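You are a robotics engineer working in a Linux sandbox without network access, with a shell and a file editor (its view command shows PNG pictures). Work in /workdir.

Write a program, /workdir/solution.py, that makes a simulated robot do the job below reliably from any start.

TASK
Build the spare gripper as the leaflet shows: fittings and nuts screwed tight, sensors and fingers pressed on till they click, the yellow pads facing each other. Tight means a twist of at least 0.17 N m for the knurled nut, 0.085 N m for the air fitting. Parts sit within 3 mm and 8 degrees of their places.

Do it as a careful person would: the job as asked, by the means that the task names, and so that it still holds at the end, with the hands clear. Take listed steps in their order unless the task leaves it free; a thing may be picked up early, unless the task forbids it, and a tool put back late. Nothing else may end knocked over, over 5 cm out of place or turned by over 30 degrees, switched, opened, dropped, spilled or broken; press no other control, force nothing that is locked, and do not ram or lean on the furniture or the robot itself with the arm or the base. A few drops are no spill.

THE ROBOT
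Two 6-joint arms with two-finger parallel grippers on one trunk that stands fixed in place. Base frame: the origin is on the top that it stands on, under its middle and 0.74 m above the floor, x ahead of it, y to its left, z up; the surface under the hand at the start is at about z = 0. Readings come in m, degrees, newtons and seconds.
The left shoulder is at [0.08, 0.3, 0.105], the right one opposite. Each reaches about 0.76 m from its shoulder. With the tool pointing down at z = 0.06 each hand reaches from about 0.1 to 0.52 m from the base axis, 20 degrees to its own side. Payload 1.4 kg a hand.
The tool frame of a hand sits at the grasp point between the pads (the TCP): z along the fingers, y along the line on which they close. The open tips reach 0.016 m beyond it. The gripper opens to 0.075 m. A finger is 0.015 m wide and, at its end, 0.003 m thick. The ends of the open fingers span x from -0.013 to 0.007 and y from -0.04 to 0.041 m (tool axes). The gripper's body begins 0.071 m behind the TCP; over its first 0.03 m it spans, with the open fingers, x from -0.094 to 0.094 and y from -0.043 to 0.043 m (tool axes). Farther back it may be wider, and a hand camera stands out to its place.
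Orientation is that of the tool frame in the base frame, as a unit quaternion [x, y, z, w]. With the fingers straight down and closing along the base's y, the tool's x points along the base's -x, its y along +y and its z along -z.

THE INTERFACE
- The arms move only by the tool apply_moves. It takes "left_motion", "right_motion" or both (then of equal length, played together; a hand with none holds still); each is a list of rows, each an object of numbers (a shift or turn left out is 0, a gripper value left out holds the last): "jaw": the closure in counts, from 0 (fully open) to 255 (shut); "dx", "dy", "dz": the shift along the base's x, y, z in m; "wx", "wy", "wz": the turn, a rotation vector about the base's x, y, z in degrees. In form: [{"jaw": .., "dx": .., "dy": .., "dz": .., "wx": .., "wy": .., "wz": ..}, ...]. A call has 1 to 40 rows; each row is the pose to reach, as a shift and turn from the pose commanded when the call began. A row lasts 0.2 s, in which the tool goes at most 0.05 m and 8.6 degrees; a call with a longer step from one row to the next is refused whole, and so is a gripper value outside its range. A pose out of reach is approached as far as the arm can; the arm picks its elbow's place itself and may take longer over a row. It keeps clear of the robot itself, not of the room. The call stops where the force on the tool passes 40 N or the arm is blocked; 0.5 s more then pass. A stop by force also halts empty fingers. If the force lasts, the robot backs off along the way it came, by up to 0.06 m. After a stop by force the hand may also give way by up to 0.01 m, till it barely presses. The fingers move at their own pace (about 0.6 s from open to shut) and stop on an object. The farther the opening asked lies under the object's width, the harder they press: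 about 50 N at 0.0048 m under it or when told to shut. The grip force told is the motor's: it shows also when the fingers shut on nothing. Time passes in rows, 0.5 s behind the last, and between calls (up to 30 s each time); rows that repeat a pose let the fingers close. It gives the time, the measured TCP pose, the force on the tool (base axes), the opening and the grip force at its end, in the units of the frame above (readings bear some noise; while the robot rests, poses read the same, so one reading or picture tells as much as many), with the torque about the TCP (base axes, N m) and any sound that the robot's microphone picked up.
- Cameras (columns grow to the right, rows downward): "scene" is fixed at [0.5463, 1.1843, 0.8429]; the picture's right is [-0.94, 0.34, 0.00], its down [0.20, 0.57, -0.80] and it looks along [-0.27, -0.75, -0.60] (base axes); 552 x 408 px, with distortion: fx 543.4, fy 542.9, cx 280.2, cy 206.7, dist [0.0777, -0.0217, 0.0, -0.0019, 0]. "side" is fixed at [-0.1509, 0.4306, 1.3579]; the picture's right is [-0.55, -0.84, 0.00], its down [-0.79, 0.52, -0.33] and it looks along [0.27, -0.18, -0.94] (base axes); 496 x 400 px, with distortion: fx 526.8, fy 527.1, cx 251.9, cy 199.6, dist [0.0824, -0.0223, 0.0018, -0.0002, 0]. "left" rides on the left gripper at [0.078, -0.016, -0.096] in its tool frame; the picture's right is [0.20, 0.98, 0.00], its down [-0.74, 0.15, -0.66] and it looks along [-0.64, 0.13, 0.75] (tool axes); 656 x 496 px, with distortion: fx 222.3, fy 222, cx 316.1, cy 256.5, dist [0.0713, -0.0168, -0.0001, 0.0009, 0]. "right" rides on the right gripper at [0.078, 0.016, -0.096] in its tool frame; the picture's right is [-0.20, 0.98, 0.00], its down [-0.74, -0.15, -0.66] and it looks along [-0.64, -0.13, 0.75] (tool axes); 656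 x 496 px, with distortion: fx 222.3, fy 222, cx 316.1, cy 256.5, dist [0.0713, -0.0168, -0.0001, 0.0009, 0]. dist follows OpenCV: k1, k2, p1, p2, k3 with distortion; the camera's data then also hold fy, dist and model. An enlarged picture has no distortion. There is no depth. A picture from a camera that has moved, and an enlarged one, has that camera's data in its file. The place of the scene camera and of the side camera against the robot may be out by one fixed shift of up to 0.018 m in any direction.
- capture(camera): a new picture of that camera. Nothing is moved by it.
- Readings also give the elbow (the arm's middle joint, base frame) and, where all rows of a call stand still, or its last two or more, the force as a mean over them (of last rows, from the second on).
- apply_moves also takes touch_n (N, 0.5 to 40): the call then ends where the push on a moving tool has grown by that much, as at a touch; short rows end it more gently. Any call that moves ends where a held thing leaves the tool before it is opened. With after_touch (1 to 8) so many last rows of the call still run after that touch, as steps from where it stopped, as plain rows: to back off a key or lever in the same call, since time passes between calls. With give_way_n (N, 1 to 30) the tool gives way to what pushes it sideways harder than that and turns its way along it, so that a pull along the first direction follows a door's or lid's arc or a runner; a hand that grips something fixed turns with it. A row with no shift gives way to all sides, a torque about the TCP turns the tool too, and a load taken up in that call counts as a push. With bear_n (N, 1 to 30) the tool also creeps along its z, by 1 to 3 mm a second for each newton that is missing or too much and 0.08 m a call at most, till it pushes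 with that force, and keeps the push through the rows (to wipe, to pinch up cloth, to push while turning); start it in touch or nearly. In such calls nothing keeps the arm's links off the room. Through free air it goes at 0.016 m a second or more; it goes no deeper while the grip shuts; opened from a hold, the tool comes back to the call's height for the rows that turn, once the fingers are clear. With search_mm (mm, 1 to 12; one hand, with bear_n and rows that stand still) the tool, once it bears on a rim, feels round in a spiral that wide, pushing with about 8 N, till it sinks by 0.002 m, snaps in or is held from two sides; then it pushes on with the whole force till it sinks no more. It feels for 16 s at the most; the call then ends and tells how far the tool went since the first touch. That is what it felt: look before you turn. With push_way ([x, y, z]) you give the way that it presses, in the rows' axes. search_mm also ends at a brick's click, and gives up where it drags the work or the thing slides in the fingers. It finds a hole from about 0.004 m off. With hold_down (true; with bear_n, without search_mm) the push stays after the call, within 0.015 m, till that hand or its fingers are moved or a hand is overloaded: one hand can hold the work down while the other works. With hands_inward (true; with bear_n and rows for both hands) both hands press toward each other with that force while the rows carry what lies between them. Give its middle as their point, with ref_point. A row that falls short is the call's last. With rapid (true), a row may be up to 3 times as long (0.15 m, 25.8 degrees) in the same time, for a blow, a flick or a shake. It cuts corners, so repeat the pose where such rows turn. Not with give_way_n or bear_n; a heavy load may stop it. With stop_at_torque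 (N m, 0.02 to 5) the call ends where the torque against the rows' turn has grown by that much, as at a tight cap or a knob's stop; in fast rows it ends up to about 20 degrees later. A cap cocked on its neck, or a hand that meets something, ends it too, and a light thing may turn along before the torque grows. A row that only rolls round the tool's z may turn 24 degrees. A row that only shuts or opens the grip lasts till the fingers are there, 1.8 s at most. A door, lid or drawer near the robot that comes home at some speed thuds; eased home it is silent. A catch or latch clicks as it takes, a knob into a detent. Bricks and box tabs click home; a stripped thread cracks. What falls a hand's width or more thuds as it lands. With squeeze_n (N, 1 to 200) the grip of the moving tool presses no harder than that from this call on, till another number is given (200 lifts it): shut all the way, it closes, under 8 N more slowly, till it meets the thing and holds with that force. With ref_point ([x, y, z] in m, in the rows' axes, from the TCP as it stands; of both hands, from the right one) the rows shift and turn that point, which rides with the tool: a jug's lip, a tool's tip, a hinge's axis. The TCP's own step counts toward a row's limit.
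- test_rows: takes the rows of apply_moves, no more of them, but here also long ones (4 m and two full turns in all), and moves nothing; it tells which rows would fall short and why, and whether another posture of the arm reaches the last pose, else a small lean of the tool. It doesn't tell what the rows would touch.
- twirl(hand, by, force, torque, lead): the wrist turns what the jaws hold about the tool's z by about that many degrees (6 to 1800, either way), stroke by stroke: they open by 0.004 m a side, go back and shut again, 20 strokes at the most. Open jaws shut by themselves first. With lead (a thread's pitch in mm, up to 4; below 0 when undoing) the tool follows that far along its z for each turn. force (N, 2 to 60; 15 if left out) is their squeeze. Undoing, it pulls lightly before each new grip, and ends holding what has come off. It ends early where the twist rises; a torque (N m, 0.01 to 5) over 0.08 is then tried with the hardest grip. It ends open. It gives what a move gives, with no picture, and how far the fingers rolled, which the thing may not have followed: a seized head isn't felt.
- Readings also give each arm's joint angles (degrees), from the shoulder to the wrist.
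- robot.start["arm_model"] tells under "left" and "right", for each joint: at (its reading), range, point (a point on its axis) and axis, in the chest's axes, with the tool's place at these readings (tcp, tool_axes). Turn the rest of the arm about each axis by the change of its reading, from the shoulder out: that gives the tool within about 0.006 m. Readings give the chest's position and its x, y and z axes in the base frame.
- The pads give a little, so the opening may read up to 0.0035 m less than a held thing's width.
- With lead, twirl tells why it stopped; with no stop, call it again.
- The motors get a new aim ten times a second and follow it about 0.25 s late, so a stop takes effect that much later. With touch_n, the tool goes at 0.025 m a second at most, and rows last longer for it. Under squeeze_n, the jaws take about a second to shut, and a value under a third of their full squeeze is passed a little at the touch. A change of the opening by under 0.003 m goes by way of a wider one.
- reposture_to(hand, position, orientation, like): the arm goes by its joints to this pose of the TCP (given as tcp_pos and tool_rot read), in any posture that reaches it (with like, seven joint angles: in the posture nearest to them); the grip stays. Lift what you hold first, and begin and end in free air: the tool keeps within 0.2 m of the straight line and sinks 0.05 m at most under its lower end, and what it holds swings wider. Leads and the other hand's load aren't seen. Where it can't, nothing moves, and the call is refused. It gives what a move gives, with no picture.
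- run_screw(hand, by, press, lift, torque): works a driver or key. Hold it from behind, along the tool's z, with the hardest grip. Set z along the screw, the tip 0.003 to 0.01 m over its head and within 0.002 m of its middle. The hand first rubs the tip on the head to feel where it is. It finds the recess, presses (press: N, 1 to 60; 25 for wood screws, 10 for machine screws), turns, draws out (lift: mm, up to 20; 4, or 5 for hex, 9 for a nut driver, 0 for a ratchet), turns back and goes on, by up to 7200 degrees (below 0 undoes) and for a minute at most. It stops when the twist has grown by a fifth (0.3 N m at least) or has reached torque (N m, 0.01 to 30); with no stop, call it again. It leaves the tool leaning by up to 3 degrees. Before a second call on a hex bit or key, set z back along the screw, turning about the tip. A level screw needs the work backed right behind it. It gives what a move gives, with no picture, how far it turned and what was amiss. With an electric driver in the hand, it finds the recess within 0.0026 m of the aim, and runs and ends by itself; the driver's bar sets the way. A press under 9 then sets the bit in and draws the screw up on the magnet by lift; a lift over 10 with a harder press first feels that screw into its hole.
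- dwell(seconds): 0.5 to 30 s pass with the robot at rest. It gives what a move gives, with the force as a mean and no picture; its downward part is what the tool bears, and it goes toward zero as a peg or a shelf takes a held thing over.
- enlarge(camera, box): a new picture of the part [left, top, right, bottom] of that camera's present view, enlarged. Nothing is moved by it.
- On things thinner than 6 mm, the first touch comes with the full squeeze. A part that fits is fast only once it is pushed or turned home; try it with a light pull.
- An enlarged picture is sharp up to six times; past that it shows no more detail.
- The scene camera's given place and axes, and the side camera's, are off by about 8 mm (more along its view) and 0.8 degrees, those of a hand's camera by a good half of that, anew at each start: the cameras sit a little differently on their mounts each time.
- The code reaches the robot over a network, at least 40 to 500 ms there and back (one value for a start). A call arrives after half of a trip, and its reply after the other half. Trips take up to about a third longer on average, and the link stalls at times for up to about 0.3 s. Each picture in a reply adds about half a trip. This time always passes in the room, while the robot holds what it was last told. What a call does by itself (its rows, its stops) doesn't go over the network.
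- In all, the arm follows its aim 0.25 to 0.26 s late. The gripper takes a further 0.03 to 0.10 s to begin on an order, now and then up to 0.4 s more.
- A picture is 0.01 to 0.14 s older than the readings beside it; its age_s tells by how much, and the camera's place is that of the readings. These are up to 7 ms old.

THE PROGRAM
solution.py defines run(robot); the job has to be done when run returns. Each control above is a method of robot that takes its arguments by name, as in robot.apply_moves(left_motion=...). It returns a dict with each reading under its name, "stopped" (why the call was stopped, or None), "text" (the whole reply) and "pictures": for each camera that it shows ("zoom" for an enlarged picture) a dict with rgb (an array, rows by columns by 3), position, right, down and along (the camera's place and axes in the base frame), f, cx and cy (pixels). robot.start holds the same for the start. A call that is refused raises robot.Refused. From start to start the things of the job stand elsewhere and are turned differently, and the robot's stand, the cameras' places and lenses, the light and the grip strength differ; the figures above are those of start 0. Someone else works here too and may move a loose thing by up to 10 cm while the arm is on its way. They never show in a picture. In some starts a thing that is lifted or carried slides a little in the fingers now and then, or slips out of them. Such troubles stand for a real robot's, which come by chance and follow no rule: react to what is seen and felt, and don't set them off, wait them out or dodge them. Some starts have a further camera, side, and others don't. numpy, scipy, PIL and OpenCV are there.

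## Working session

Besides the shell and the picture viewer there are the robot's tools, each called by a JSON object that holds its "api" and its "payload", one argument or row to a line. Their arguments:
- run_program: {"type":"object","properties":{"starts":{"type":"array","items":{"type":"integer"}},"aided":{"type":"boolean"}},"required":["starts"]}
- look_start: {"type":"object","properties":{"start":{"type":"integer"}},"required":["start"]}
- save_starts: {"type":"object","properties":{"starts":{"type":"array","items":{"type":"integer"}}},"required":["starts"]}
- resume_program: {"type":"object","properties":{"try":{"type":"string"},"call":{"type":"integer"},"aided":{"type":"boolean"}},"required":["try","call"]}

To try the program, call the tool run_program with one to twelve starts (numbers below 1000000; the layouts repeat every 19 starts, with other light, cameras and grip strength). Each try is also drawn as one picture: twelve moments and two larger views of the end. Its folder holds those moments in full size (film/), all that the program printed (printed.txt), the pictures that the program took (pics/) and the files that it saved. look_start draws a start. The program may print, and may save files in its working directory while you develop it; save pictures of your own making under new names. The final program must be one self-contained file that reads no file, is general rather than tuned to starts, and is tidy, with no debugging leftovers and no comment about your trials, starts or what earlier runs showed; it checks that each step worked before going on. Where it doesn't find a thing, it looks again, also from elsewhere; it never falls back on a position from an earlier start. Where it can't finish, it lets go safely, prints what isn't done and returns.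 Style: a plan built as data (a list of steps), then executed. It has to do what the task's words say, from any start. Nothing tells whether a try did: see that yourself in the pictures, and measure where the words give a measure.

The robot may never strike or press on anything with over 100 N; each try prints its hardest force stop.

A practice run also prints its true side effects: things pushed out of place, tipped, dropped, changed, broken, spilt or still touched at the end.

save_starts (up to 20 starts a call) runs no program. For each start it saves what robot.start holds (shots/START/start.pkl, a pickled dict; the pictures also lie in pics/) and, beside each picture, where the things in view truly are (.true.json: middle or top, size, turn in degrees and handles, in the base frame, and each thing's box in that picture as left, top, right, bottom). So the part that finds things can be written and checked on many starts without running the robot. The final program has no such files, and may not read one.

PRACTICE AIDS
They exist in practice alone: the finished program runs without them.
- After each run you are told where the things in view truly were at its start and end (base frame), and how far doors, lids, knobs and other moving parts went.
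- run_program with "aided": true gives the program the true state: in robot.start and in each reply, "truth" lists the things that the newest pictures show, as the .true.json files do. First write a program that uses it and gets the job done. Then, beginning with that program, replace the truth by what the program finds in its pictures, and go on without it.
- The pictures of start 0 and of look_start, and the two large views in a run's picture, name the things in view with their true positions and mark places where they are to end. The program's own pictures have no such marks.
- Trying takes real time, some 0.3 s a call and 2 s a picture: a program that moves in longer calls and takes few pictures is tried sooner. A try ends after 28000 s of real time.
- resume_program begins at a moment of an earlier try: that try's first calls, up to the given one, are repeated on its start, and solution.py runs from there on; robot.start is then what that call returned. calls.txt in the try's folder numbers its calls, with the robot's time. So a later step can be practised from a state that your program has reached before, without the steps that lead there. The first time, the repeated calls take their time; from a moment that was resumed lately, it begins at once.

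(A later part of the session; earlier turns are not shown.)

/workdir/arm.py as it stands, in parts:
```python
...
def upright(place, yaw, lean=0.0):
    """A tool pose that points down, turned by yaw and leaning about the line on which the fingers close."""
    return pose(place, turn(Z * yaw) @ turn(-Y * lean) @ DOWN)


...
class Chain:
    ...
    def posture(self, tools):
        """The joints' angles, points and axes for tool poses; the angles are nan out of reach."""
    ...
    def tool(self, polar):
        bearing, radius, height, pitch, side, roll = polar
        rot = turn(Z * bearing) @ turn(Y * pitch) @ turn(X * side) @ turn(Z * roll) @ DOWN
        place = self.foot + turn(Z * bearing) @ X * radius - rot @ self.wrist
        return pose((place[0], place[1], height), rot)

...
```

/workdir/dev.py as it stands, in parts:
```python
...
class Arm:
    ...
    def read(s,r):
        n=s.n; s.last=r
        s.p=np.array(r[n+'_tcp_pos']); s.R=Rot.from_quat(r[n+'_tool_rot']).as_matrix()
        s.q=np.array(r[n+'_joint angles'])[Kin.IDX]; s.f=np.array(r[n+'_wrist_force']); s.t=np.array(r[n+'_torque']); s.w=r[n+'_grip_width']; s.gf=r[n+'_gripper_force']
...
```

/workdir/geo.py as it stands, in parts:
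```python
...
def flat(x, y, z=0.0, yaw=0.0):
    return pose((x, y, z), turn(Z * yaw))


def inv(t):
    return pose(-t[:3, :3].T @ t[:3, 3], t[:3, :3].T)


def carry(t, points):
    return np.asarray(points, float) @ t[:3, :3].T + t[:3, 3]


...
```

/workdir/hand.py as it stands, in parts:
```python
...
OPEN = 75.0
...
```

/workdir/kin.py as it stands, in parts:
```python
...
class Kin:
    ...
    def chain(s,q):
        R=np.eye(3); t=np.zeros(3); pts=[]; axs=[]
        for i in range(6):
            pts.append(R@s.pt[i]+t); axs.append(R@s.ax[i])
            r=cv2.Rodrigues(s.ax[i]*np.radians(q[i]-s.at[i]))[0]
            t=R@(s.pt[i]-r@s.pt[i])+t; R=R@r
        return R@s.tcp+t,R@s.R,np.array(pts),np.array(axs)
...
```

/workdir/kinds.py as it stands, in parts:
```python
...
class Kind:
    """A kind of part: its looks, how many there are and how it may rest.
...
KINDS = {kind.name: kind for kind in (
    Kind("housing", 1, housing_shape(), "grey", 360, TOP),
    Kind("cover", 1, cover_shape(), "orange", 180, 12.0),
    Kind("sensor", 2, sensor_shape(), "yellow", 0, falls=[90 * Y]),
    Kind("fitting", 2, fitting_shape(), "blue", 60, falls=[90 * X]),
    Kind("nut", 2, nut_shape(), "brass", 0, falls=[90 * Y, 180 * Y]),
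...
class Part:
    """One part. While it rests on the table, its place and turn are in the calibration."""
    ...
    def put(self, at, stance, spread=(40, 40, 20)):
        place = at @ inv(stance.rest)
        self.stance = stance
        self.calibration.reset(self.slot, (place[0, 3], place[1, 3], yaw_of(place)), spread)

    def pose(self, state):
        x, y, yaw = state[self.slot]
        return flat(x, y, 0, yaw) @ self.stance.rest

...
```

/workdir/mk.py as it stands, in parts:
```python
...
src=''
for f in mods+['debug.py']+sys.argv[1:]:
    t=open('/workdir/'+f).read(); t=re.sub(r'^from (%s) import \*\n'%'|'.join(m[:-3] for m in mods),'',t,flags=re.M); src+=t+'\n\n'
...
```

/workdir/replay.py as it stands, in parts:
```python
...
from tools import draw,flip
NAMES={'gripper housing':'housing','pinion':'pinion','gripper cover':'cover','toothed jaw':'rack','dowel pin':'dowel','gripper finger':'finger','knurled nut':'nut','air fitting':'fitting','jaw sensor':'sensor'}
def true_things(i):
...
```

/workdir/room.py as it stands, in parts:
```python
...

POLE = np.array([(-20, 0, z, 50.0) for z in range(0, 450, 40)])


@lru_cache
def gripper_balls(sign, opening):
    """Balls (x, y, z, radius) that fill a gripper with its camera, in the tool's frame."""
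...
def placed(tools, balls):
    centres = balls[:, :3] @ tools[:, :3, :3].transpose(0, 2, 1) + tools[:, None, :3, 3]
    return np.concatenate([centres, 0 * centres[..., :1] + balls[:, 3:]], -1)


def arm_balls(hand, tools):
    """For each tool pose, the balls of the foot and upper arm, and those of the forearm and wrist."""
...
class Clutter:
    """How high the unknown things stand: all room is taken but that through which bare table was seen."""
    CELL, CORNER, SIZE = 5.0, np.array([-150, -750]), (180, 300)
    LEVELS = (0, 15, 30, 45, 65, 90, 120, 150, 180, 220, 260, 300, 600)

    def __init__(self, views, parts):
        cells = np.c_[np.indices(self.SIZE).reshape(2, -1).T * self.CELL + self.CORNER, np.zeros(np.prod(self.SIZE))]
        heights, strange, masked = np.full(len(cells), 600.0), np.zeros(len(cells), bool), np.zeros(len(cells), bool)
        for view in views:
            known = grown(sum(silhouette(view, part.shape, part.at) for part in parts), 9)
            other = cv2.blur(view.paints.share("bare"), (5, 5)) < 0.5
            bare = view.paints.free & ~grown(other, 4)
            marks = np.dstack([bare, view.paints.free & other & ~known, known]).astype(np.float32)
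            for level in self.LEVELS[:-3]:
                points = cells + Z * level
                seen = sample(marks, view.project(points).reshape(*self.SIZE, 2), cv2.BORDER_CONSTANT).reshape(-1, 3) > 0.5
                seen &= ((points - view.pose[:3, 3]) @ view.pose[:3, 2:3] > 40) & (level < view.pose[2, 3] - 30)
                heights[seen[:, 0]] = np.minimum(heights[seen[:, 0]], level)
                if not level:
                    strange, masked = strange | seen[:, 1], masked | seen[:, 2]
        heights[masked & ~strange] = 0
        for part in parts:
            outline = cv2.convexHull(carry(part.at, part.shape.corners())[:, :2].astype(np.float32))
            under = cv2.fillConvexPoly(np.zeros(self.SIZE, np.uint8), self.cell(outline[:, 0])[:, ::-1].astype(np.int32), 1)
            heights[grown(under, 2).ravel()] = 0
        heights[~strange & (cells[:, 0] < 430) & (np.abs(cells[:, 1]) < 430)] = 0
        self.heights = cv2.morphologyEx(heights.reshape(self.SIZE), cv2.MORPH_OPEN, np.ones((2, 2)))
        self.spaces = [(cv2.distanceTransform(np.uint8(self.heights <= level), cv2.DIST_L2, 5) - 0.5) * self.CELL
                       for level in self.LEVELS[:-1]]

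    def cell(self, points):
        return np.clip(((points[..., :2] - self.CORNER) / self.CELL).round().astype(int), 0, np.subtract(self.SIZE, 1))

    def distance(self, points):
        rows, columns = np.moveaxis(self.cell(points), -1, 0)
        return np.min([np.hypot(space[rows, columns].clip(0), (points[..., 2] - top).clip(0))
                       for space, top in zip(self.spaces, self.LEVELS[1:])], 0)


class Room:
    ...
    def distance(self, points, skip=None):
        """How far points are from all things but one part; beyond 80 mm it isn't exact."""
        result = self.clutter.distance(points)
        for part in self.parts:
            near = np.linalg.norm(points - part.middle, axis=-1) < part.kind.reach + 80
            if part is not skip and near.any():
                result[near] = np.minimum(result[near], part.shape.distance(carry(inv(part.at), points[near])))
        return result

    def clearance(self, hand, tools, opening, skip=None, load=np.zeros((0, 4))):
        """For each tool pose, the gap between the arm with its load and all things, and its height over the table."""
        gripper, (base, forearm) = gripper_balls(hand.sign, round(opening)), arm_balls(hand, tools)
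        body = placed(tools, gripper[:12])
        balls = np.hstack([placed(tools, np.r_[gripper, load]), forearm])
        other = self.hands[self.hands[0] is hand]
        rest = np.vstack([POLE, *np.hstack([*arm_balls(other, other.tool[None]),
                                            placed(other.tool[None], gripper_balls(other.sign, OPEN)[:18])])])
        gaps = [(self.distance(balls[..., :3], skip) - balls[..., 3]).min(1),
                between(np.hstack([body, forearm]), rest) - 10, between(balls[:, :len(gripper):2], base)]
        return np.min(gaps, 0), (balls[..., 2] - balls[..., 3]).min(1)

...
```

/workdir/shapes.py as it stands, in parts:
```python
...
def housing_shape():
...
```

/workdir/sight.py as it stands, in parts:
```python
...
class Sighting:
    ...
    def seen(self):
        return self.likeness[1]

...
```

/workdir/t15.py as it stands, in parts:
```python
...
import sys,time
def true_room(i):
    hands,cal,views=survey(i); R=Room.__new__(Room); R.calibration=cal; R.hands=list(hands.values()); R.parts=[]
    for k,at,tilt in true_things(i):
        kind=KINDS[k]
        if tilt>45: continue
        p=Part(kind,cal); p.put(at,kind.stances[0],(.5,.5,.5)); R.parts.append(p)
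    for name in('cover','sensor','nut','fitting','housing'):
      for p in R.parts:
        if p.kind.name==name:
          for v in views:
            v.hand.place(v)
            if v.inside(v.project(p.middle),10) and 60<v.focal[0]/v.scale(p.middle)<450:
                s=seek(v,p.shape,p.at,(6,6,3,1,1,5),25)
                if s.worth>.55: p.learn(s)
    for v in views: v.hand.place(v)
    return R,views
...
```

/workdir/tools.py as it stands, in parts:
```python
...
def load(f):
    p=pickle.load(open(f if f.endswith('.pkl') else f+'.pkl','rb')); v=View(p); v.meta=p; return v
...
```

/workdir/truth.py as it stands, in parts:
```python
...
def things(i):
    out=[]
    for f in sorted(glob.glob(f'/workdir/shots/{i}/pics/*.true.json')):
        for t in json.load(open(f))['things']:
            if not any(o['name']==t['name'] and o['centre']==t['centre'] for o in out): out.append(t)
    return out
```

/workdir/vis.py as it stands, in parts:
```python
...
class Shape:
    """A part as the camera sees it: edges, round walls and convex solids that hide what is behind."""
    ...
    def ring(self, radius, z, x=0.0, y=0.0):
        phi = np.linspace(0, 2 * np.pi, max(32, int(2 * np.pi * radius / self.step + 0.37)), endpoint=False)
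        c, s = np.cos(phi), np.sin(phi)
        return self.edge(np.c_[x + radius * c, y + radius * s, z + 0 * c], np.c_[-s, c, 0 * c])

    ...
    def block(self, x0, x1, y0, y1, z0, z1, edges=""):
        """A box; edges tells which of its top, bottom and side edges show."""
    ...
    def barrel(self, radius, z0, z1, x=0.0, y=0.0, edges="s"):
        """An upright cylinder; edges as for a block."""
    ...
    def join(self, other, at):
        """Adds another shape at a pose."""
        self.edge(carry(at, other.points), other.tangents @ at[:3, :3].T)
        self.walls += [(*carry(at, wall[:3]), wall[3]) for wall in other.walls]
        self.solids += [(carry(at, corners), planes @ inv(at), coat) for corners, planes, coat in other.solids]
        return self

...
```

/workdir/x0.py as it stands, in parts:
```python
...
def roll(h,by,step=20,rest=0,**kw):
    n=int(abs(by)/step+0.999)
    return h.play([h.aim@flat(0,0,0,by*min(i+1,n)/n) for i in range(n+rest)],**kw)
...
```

View /workdir/v/a.png

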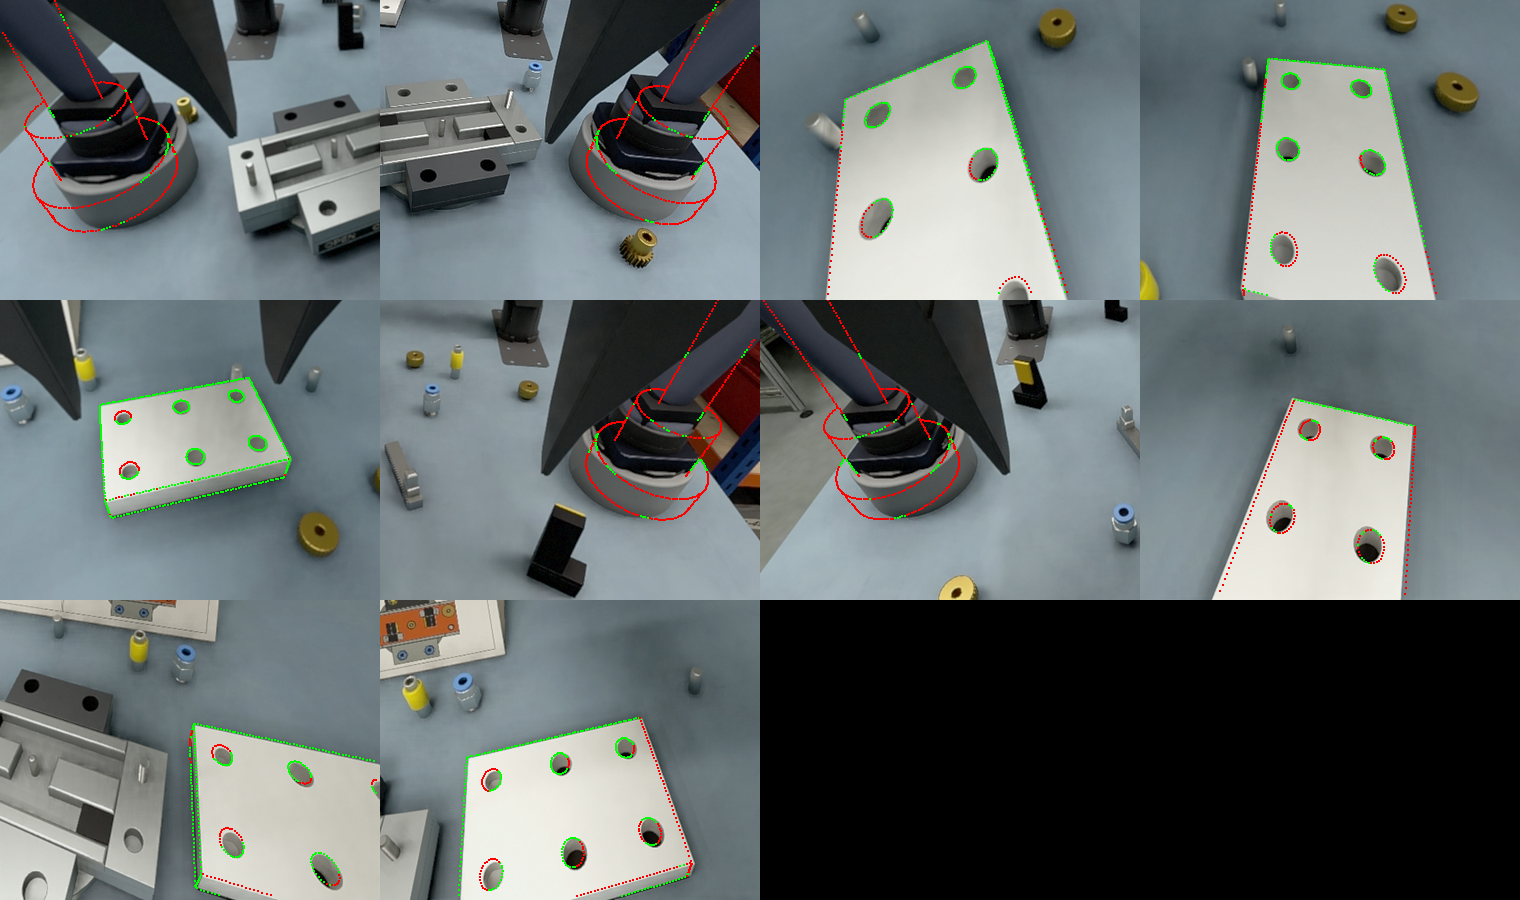

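```bash
cd /workdir; python3 - <<'E'
s=open('shapes.py').read()
s=s.replace('''@lru_cache
def claw_shape''','''def holder_shape():
    s = Shape(2.0).block(-66, 66, -42, 42, 0, 26, "tsb")
    for x in (-48, 0, 48):
        s.ring(6.5, 26, x, -24).ring(6.5, 26, x, 24)
    return s


def mast_shape():
    return Shape().barrel(49, 0, 31).barrel(40, 31, 88).barrel(19, 88, 900)


@lru_cache
def claw_shape''')
open('shapes.py','w').write(s)
s=open('kinds.py').read()
s=s.replace('''    Kind("sensor",''','''    Kind("holder", 1, holder_shape(), "grey", 180),
    Kind("sensor",''')
open('kinds.py','w').write(s)
s=open('room.py').read()
s=s.replace('''POLE = np.array([(-20, 0, z, 50.0) for z in range(0, 450, 40)])
''','''MAST = mast_shape()
''')
s=s.replace('''        rest = np.vstack([POLE, *np.hstack([*arm_balls(other, other.tool[None]),
                                            placed(other.tool[None], gripper_balls(other.sign, OPEN)[:18])])])
''','''        rest = np.hstack([*arm_balls(other, other.tool[None]), placed(other.tool[None], gripper_balls(other.sign, OPEN)[:18])])
''')
s=s.replace('''        result = self.clutter.distance(points)
''','''        result, near = self.clutter.distance(points), np.linalg.norm(points[..., :2], axis=-1) < 130
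        result[near] = np.minimum(result[near], MAST.distance(points[near]))
''')
s=s.replace('''        self.heights = cv2.morphologyEx(heights.reshape(self.SIZE), cv2.MORPH_OPEN, np.ones((2, 2)))
''','''        heights = cv2.morphologyEx(heights.reshape(self.SIZE), cv2.MORPH_OPEN, np.ones((2, 2)))
        wall = cv2.erode(np.uint8(heights > 300), np.ones((self.SIZE[0] * 2 // 3, 1)), borderValue=0).any(0)
        heights[:self.cell(np.array([110, 0]))[0]] = 0
        slope = 1.73 * self.CELL * cv2.distanceTransform(np.uint8(heights > 0), cv2.DIST_L2, 5)
        self.heights = np.where(wall, 600, np.minimum(heights, 20 + slope))
''')
s=s.replace('''all room is taken but that through which bare table was seen."""''','''all room is taken but that through which bare table was seen.

    What isn't a wall is taken to slope back from its foot, as the leaflet does.
    """''')
open('room.py','w').write(s)
for f in('debug.py','replay.py'):
    s=open(f).read(); s=s.replace("'jaw sensor':'sensor'}","'jaw sensor':'sensor','pin holder':'holder'}"); open(f,'w').write(s)
E
cat > route.py <<'E'
from room import *

LEANS = np.array([0, 7, -7, 15, -15, 25, -25, 35, -35, 45, -45, 90, -90])
RELAY = 25.0  # the cost of setting a part down on the way


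class Grip:
    """How a kind of part is held: the point between the pads, its width there and the yaws that suit it."""

    def __init__(self, point, width, yaws=range(0, 360, 15), alike=True):
        self.width, self.alike, self.opening = width, alike, min(width + 16, OPEN)
        self.tools = np.array([[upright(point, yaw, lean) @ pose(-10 * Z) for yaw in yaws] for lean in LEANS])

    def merged(self, costs):
        """Costs by hand, lean and yaw, without the yaw where the part is alike at all of them."""
        return costs.min(-1, keepdims=True) if self.alike else costs


GRIPS = {"fitting": Grip((0, 0, 19), 18), "pinion": Grip((0, 0, 20), 13.8), "dowel": Grip((0, 0, 24), 10),
         "nut": Grip((0, 0, 14), 24), "sensor": Grip((0, 0, 28), 16), "cover": Grip((0, 0, 7), 56, (0, 180)),
         "rack": Grip((-26, 0, 30), 9, (0, 90, 180, 270), alike=False),
         "finger": Grip((0, 7.85, 30), 21.5, (0, 180), alike=False)}


def grasp_costs(room, kind, at, rise, opening, skip=None, leans=90):
    """By hand, lean and yaw: how awkward it is to hold a part at a pose and to lift it straight up by rise."""
    tools = at @ GRIPS[kind.name].tools
    costs = np.full((2,) + tools.shape[:2], np.inf)
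    for hand, cost in zip(room.hands, costs):
        margin = np.minimum(hand.margin(tools), hand.margin(pose(Z * rise) @ tools))
        slant = np.degrees(np.arccos(-tools[..., 2, 2].clip(-1, 1)))
        fair = (margin > 0.5) & (slant < 50) & (np.abs(LEANS)[:, None] <= leans) & (np.abs(tools[..., 2, 1]) < 0.3)
        if fair.any():
            clear, height = room.clearance(hand, tools[fair], opening, skip)
            cost[fair] = (0.25 * slant[fair] + 0.3 * (10 - margin[fair]).clip(0) + 0.06 * (14 - clear).clip(0) ** 2
                          + 0.01 * np.abs(hand.chain.posture(tools[fair])[0][:, 5]) + 20 * np.abs(tools[fair][:, 2, 1])
                          + np.where(clear < 0, 40, 0) + np.where((clear < -12) | (height < 0.5), np.inf, 0))
    return costs


def site_costs(room, step):
    """The same for a part on its way into the assembly; a screw wants room to be turned clockwise."""
    kind = KINDS[step.kind]
    costs = grasp_costs(room, kind, room.housing.at @ step.site, step.entry + 4, GRIPS[kind.name].width + 9,
                        leans=0 if step.thread else 25)
    if step.thread:
        free = np.cumprod([np.roll(costs < 40, i, -1) for i in range(1, 9)], 0).sum(0)
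        costs = costs + 1.5 * (8 - free) + np.where(free < 2, 30, 0)
    return costs


def free_rests(room, part):
    """Poses in which the part could be set down: open spots for either hand and for both, at several turns."""
    spots = np.mgrid[130:400:15, -360:361:15, 10:11].reshape(3, -1).T.astype(float)
    space = room.distance(spots, part) - part.kind.reach
    merit = np.minimum(space, 55) - 0.05 * np.abs(spots[:, 0] - 250) - 100 * (space < 6)
    chosen = []
    for lane in (-220, -60, 60, 220):
        best = np.argmax(merit - 0.12 * np.abs(spots[:, 1] - lane))
        chosen += [spots[best]] * int(space[best] > 6)
        merit[np.linalg.norm(spots - spots[best], axis=1) < 60] -= 30
    stances = [part.kind.stances[0]] + ([] if part.stance.upright else
                                        [s for s in part.kind.stances if abs(s.rest[2, 2]) < 0.5])
    return [(flat(x, y, 0, yaw) @ pose(-carry(stance.rest, part.kind.middle) * (1, 1, 0)) @ stance.rest, stance)
            for x, y, _ in chosen for stance in stances
            for yaw in range(0, part.kind.period or 360, 45) if not (yaw and stance.upright and part.kind.period < 90)]


Route = namedtuple("Route", "cost hand grasp goal stance")


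def plan_route(room, part, step):
    """The next carry that brings a part nearer to its site.

    It gives the hand, the tool's pose on the part, and the part's goal: on the table in a stance, else in the housing.
    """
    grip = GRIPS[part.kind.name]
    here = grasp_costs(room, part.kind, part.at, 10, grip.opening, part)
    for hand, cost in zip(room.hands, here):
        cost += 0.5 * np.minimum(np.linalg.norm((part.at @ grip.tools)[..., :3, :3] - hand.tool[:3, :3], axis=(-2, -1)), 1)
    ends = [(step.site, None, site_costs(room, step))]
    onward = np.array([0.0])
    if (grip.merged(here) + grip.merged(ends[0][2])).min() > RELAY:
        ends += [(at, stance, grasp_costs(room, part.kind, at, 10, grip.opening, part)) for at, stance in free_rests(room, part)]
        onward = np.r_[0, np.full(len(ends) - 1, np.inf)]
    costs = np.array([grip.merged(cost) for _, _, cost in ends])
    for _ in range(3):
        held = (costs + onward[:, None, None, None]).min(0)
        onward[1:] = RELAY + (costs[1:] + held).min((1, 2, 3))
    totals = costs + onward[:, None, None, None] + grip.merged(here)
    end, side, lean, yaw = np.unravel_index(totals.argmin(), totals.shape)
    goal, stance, there = ends[end]
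    first, last = (here[side, lean].argmin(), there[side, lean].argmin()) if grip.alike else (yaw, yaw)
    grasp = grip.tools[lean, first]
    return Route(totals.min(), room.hands[side], grasp, goal @ grip.tools[lean, last] @ inv(grasp), stance)
E
cat > plan.py <<'E'
from route import *

# site: the part's pose in the housing. entry: how far above that it first meets the assembly.
# thread: the length screwed in and the twist asked for, or None. click: whether it is pressed till it clicks.
Step = namedtuple("Step", "name kind site entry thread click", defaults=(None, False))
HALF_TURN = flat(0, 0, 0, 180)
PLAN = [
    Step("first air fitting", "fitting", flat(25, -53.9, -8), 8.2, thread=(4.0, 0.085)),
    Step("second air fitting", "fitting", flat(-25, -53.9, -8), 8.2, thread=(4.0, 0.085)),
    Step("pinion", "pinion", flat(0, 0, -12), 19),
    Step("first toothed jaw", "rack", flat(-10, -17.2, -12), 12),
    Step("second toothed jaw", "rack", HALF_TURN @ flat(-10, -17.2, -12), 12),
    Step("first dowel pin", "dowel", flat(71.15, -18, -14), 14),
    Step("second dowel pin", "dowel", flat(-71.15, 18, -14), 14),
    Step("cover", "cover", flat(0, 0, 0), 24),
    Step("first knurled nut", "nut", flat(71.2, 14.1, 8), 13.4, thread=(8.0, 0.17)),
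    Step("second knurled nut", "nut", flat(-71.2, -14.1, 8), 13.4, thread=(8.0, 0.17)),
    Step("first sensor", "sensor", flat(25, 52.2, -17.6), 17.7, click=True),
    Step("second sensor", "sensor", flat(-25, 52.2, -17.6), 17.7, click=True),
    Step("first finger", "finger", flat(-34.8, -7.9, 9.5), 14.5, click=True),
    Step("second finger", "finger", HALF_TURN @ flat(-34.8, -7.9, 9.5), 14.5, click=True),
]
E
cat > t17.py <<'E'
from t15 import *
from plan import *
import copy
def lying(i,R):
    for t in things(i):
        if t['tilt']>45 and t['name'] in NAMES:
            kind=KINDS[NAMES[t['name']]]; p=Part(kind,R.calibration); st=kind.stances[1]; p.put(flat(t['centre'][0]*1000,t['centre'][1]*1000,0,t['yaw'])@st.rest,st); R.parts.append(p)
for i in map(int,sys.argv[1:]):
    try: R=pickle.load(open(f'v/room{i}.pk','rb'))
    except Exception:
        R,views=true_room(i); lying(i,R); R.clutter=Clutter(views,R.parts)
        for h in R.hands: h.robot=None; h.reply=None
        pickle.dump(R,open(f'v/room{i}.pk','wb'))
    R.housing=next(p for p in R.parts if p.kind.name=='housing'); R.housing.shape=housing_shape(); t=time.time(); out=[]
    for step in PLAN:
        C=[(plan_route(R,p,step),p) for p in R.parts if p.kind.name==step.kind]; r,p=min(C,key=lambda c:c[0].cost); o=step.kind[:3]+':'
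        for n in range(5):
            lean=np.degrees(np.arccos(-r.grasp[2,2])); o+=f'{r.hand.side[0].upper()}{lean:.0f}' if lean>1 else r.hand.side[0].upper()
            if n==0: c0=r.cost
            if r.stance is None or not np.isfinite(r.cost): break
            p.put(r.goal,r.stance); r=plan_route(R,p,step)
        out.append(o+f'({c0:.0f})'); R.parts.remove(p); R.housing.shape.join(p.shape,step.site)
    print(i,f'{time.time()-t:.0f}s',*out,flush=True)
E
sed -i 's/^def true_room(i):/def true_room(i):/; s/    for name in(.cover.,.sensor.,.nut.,.fitting.,.housing.):/    if not any(p.kind.name=="holder" for p in R.parts):\n        import json\n        for f in glob.glob(f"runs\/*_start{i}\/pics\/*.true.json"): pass\n&/' t15.py; ls runs/019_start0 runs/019_start0/pics | head -30; OMP_NUM_THREADS=1 python3 t17.py 0 1 2 3
```

```text
runs/019_start0:
calls.txt
film
film.png
n0003_claws.pkl
n0005_claws.pkl
n0022_claws.pkl
n0024_claws.pkl
n0038_geo_leftscene.pkl
n0038_geo_leftside.pkl
n0038_geo_rightscene.pkl
n0038_geo_rightside.pkl
pics
printed.txt
solution.py
survey.pkl

runs/019_start0/pics:
000_left.json
000_left.png
000_right.json
000_right.png
000_scene.json
000_scene.png
000_side.json
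000_side.png
003_zoom.json
003_zoom.png
006_zoom.json
006_zoom.png
0 2s fit:L(5) fit:RL(34) pin:L(4) rac:L(1) rac:L(2) dow:L(6) dow:L7(13) cov:L(12) nut:L(3) nut:L(3) sen:L(6) sen:L(6) fin:L(3) fin:L(3)
1 4s fit:RL(30) fit:RL(30) pin:R7(9) rac:L(3) rac:LL(27) dow:R(6) dow:R7(14) cov:L(12) nut:R(3) nut:L(45) sen:R(6) sen:R(7) fin:L7(8) fin:L(6)
2 2s fit:R(6) fit:R(6) pin:R(3) rac:L(2) rac:L(2) dow:R(7) dow:R(16) cov:L(11) nut:L(5) nut:R15R(37) sen:R(6) sen:R(5) fin:L(3) fin:L(5)
3 2s fit:R(5) fit:R(6) pin:R(5) rac:R(1) rac:L25(14) dow:R(6) dow:R(8) cov:L15(21) nut:R(3) nut:R(3) sen:R(6) sen:R(6) fin:R(2) fin:LR(31)
```

```bash
cd /workdir; OMP_NUM_THREADS=1 python3 t17.py 4 5 6 7 8 9 10 11 > v/a.txt 2>&1 & cd /workdir; OMP_NUM_THREADS=1 python3 t17.py 12 13 14 15 16 17 18 > v/b.txt 2>&1; wait; cat v/a.txt v/b.txt
```

```text
4 2s fit:R(5) fit:R(6) pin:R(4) rac:R(1) rac:R15(13) dow:R(6) dow:R(7) cov:R7(15) nut:R(3) nut:R(3) sen:R(6) sen:R(6) fin:R7(7) fin:LR(31)
5 3s fit:L(6) fit:RL(30) pin:L(4) rac:L(2) rac:L(2) dow:L(6) dow:R7(72) cov:L(12) nut:L(3) nut:RL(27) sen:L(7) sen:L(8) fin:L(3) fin:L(3)
6 4s fit:R(5) fit:R90R45R(82) pin:R(4) rac:R(1) rac:LR(27) dow:R(6) dow:R(6) cov:LR(37) nut:R(3) nut:R(2) sen:R(6) sen:R(7) fin:R(2) fin:R25(23)
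7 2s fit:L(5) fit:R(16) pin:L(4) rac:L(2) rac:L(1) dow:L(6) dow:L(19) cov:L(11) nut:L(3) nut:L(3) sen:L(6) sen:L7(16) fin:L(3) fin:L(3)
8 2s fit:R(5) fit:R(5) pin:R(7) rac:R(1) rac:L(2) dow:R(6) dow:R(8) cov:L(12) nut:R(3) nut:R(3) sen:R(6) sen:R(6) fin:L(3) fin:L(3)
9 2s fit:R(16) fit:RL(30) pin:R25(15) rac:L(2) rac:L15(9) dow:R(8) dow:RL(33) cov:L(12) nut:L(8) nut:RL(30) sen:L(7) sen:L(7) fin:L(2) fin:L(3)
10 2s fit:L(5) fit:L(5) pin:L(7) rac:L(1) rac:L(2) dow:L(7) dow:L25(21) cov:L(11) nut:L(3) nut:L(8) sen:L15(19) sen:L25(32) fin:L(3) fin:L7L(34)
11 2s fit:L(5) fit:L(6) pin:L(5) rac:L(2) rac:L(1) dow:L(6) dow:R25(21) cov:L(12) nut:L(3) nut:RL(27) sen:L(7) sen:L(14) fin:L(3) fin:L(7)
12 2s fit:L(5) fit:RL(83) pin:L(4) rac:L(2) rac:L(1) dow:R7(12) dow:L25(21) cov:L(11) nut:L(3) nut:L(3) sen:L(6) sen:L(7) fin:L(2) fin:L15(18)
13 2s fit:R(5) fit:L(7) pin:L(3) rac:L(2) rac:L(1) dow:R(6) dow:R(8) cov:L(11) nut:R(12) nut:R(11) sen:L7(14) sen:R(14) fin:L15(16) fin:L15(9)
14 2s fit:L(5) fit:L(5) pin:L(5) rac:L(1) rac:L(2) dow:L(7) dow:L(10) cov:L(12) nut:L(2) nut:L(3) sen:L(6) sen:RL(30) fin:L(2) fin:L15(18)
15 2s fit:L(14) fit:R(6) pin:R(7) rac:R(1) rac:L(2) dow:R7(12) dow:R(8) cov:L(12) nut:RL(27) nut:R(4) sen:R(7) sen:R(7) fin:L(4) fin:L7(8)
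16 2s fit:R(5) fit:L(7) pin:R7(8) rac:L(1) rac:L(1) dow:L(6) dow:L7(12) cov:L(12) nut:L(4) nut:RL(28) sen:L(6) sen:R7(13) fin:L(5) fin:L(2)
17 5s fit:L(6) fit:RL(31) pin:L(4) rac:L(1) rac:L(5) dow:L(6) dow:L(6) cov:L(12) nut:L(2) nut:RL(29) sen:L(6) sen:L15(15) fin:L(5) fin:L90L45L(78)
18 3s fit:RL(31) fit:RL(31) pin:R15(16) rac:L(1) rac:L(1) dow:R(12) dow:R25(21) cov:L(11) nut:L(3) nut:RL(28) sen:L(6) sen:L(7) fin:L(3) fin:L(5)
```

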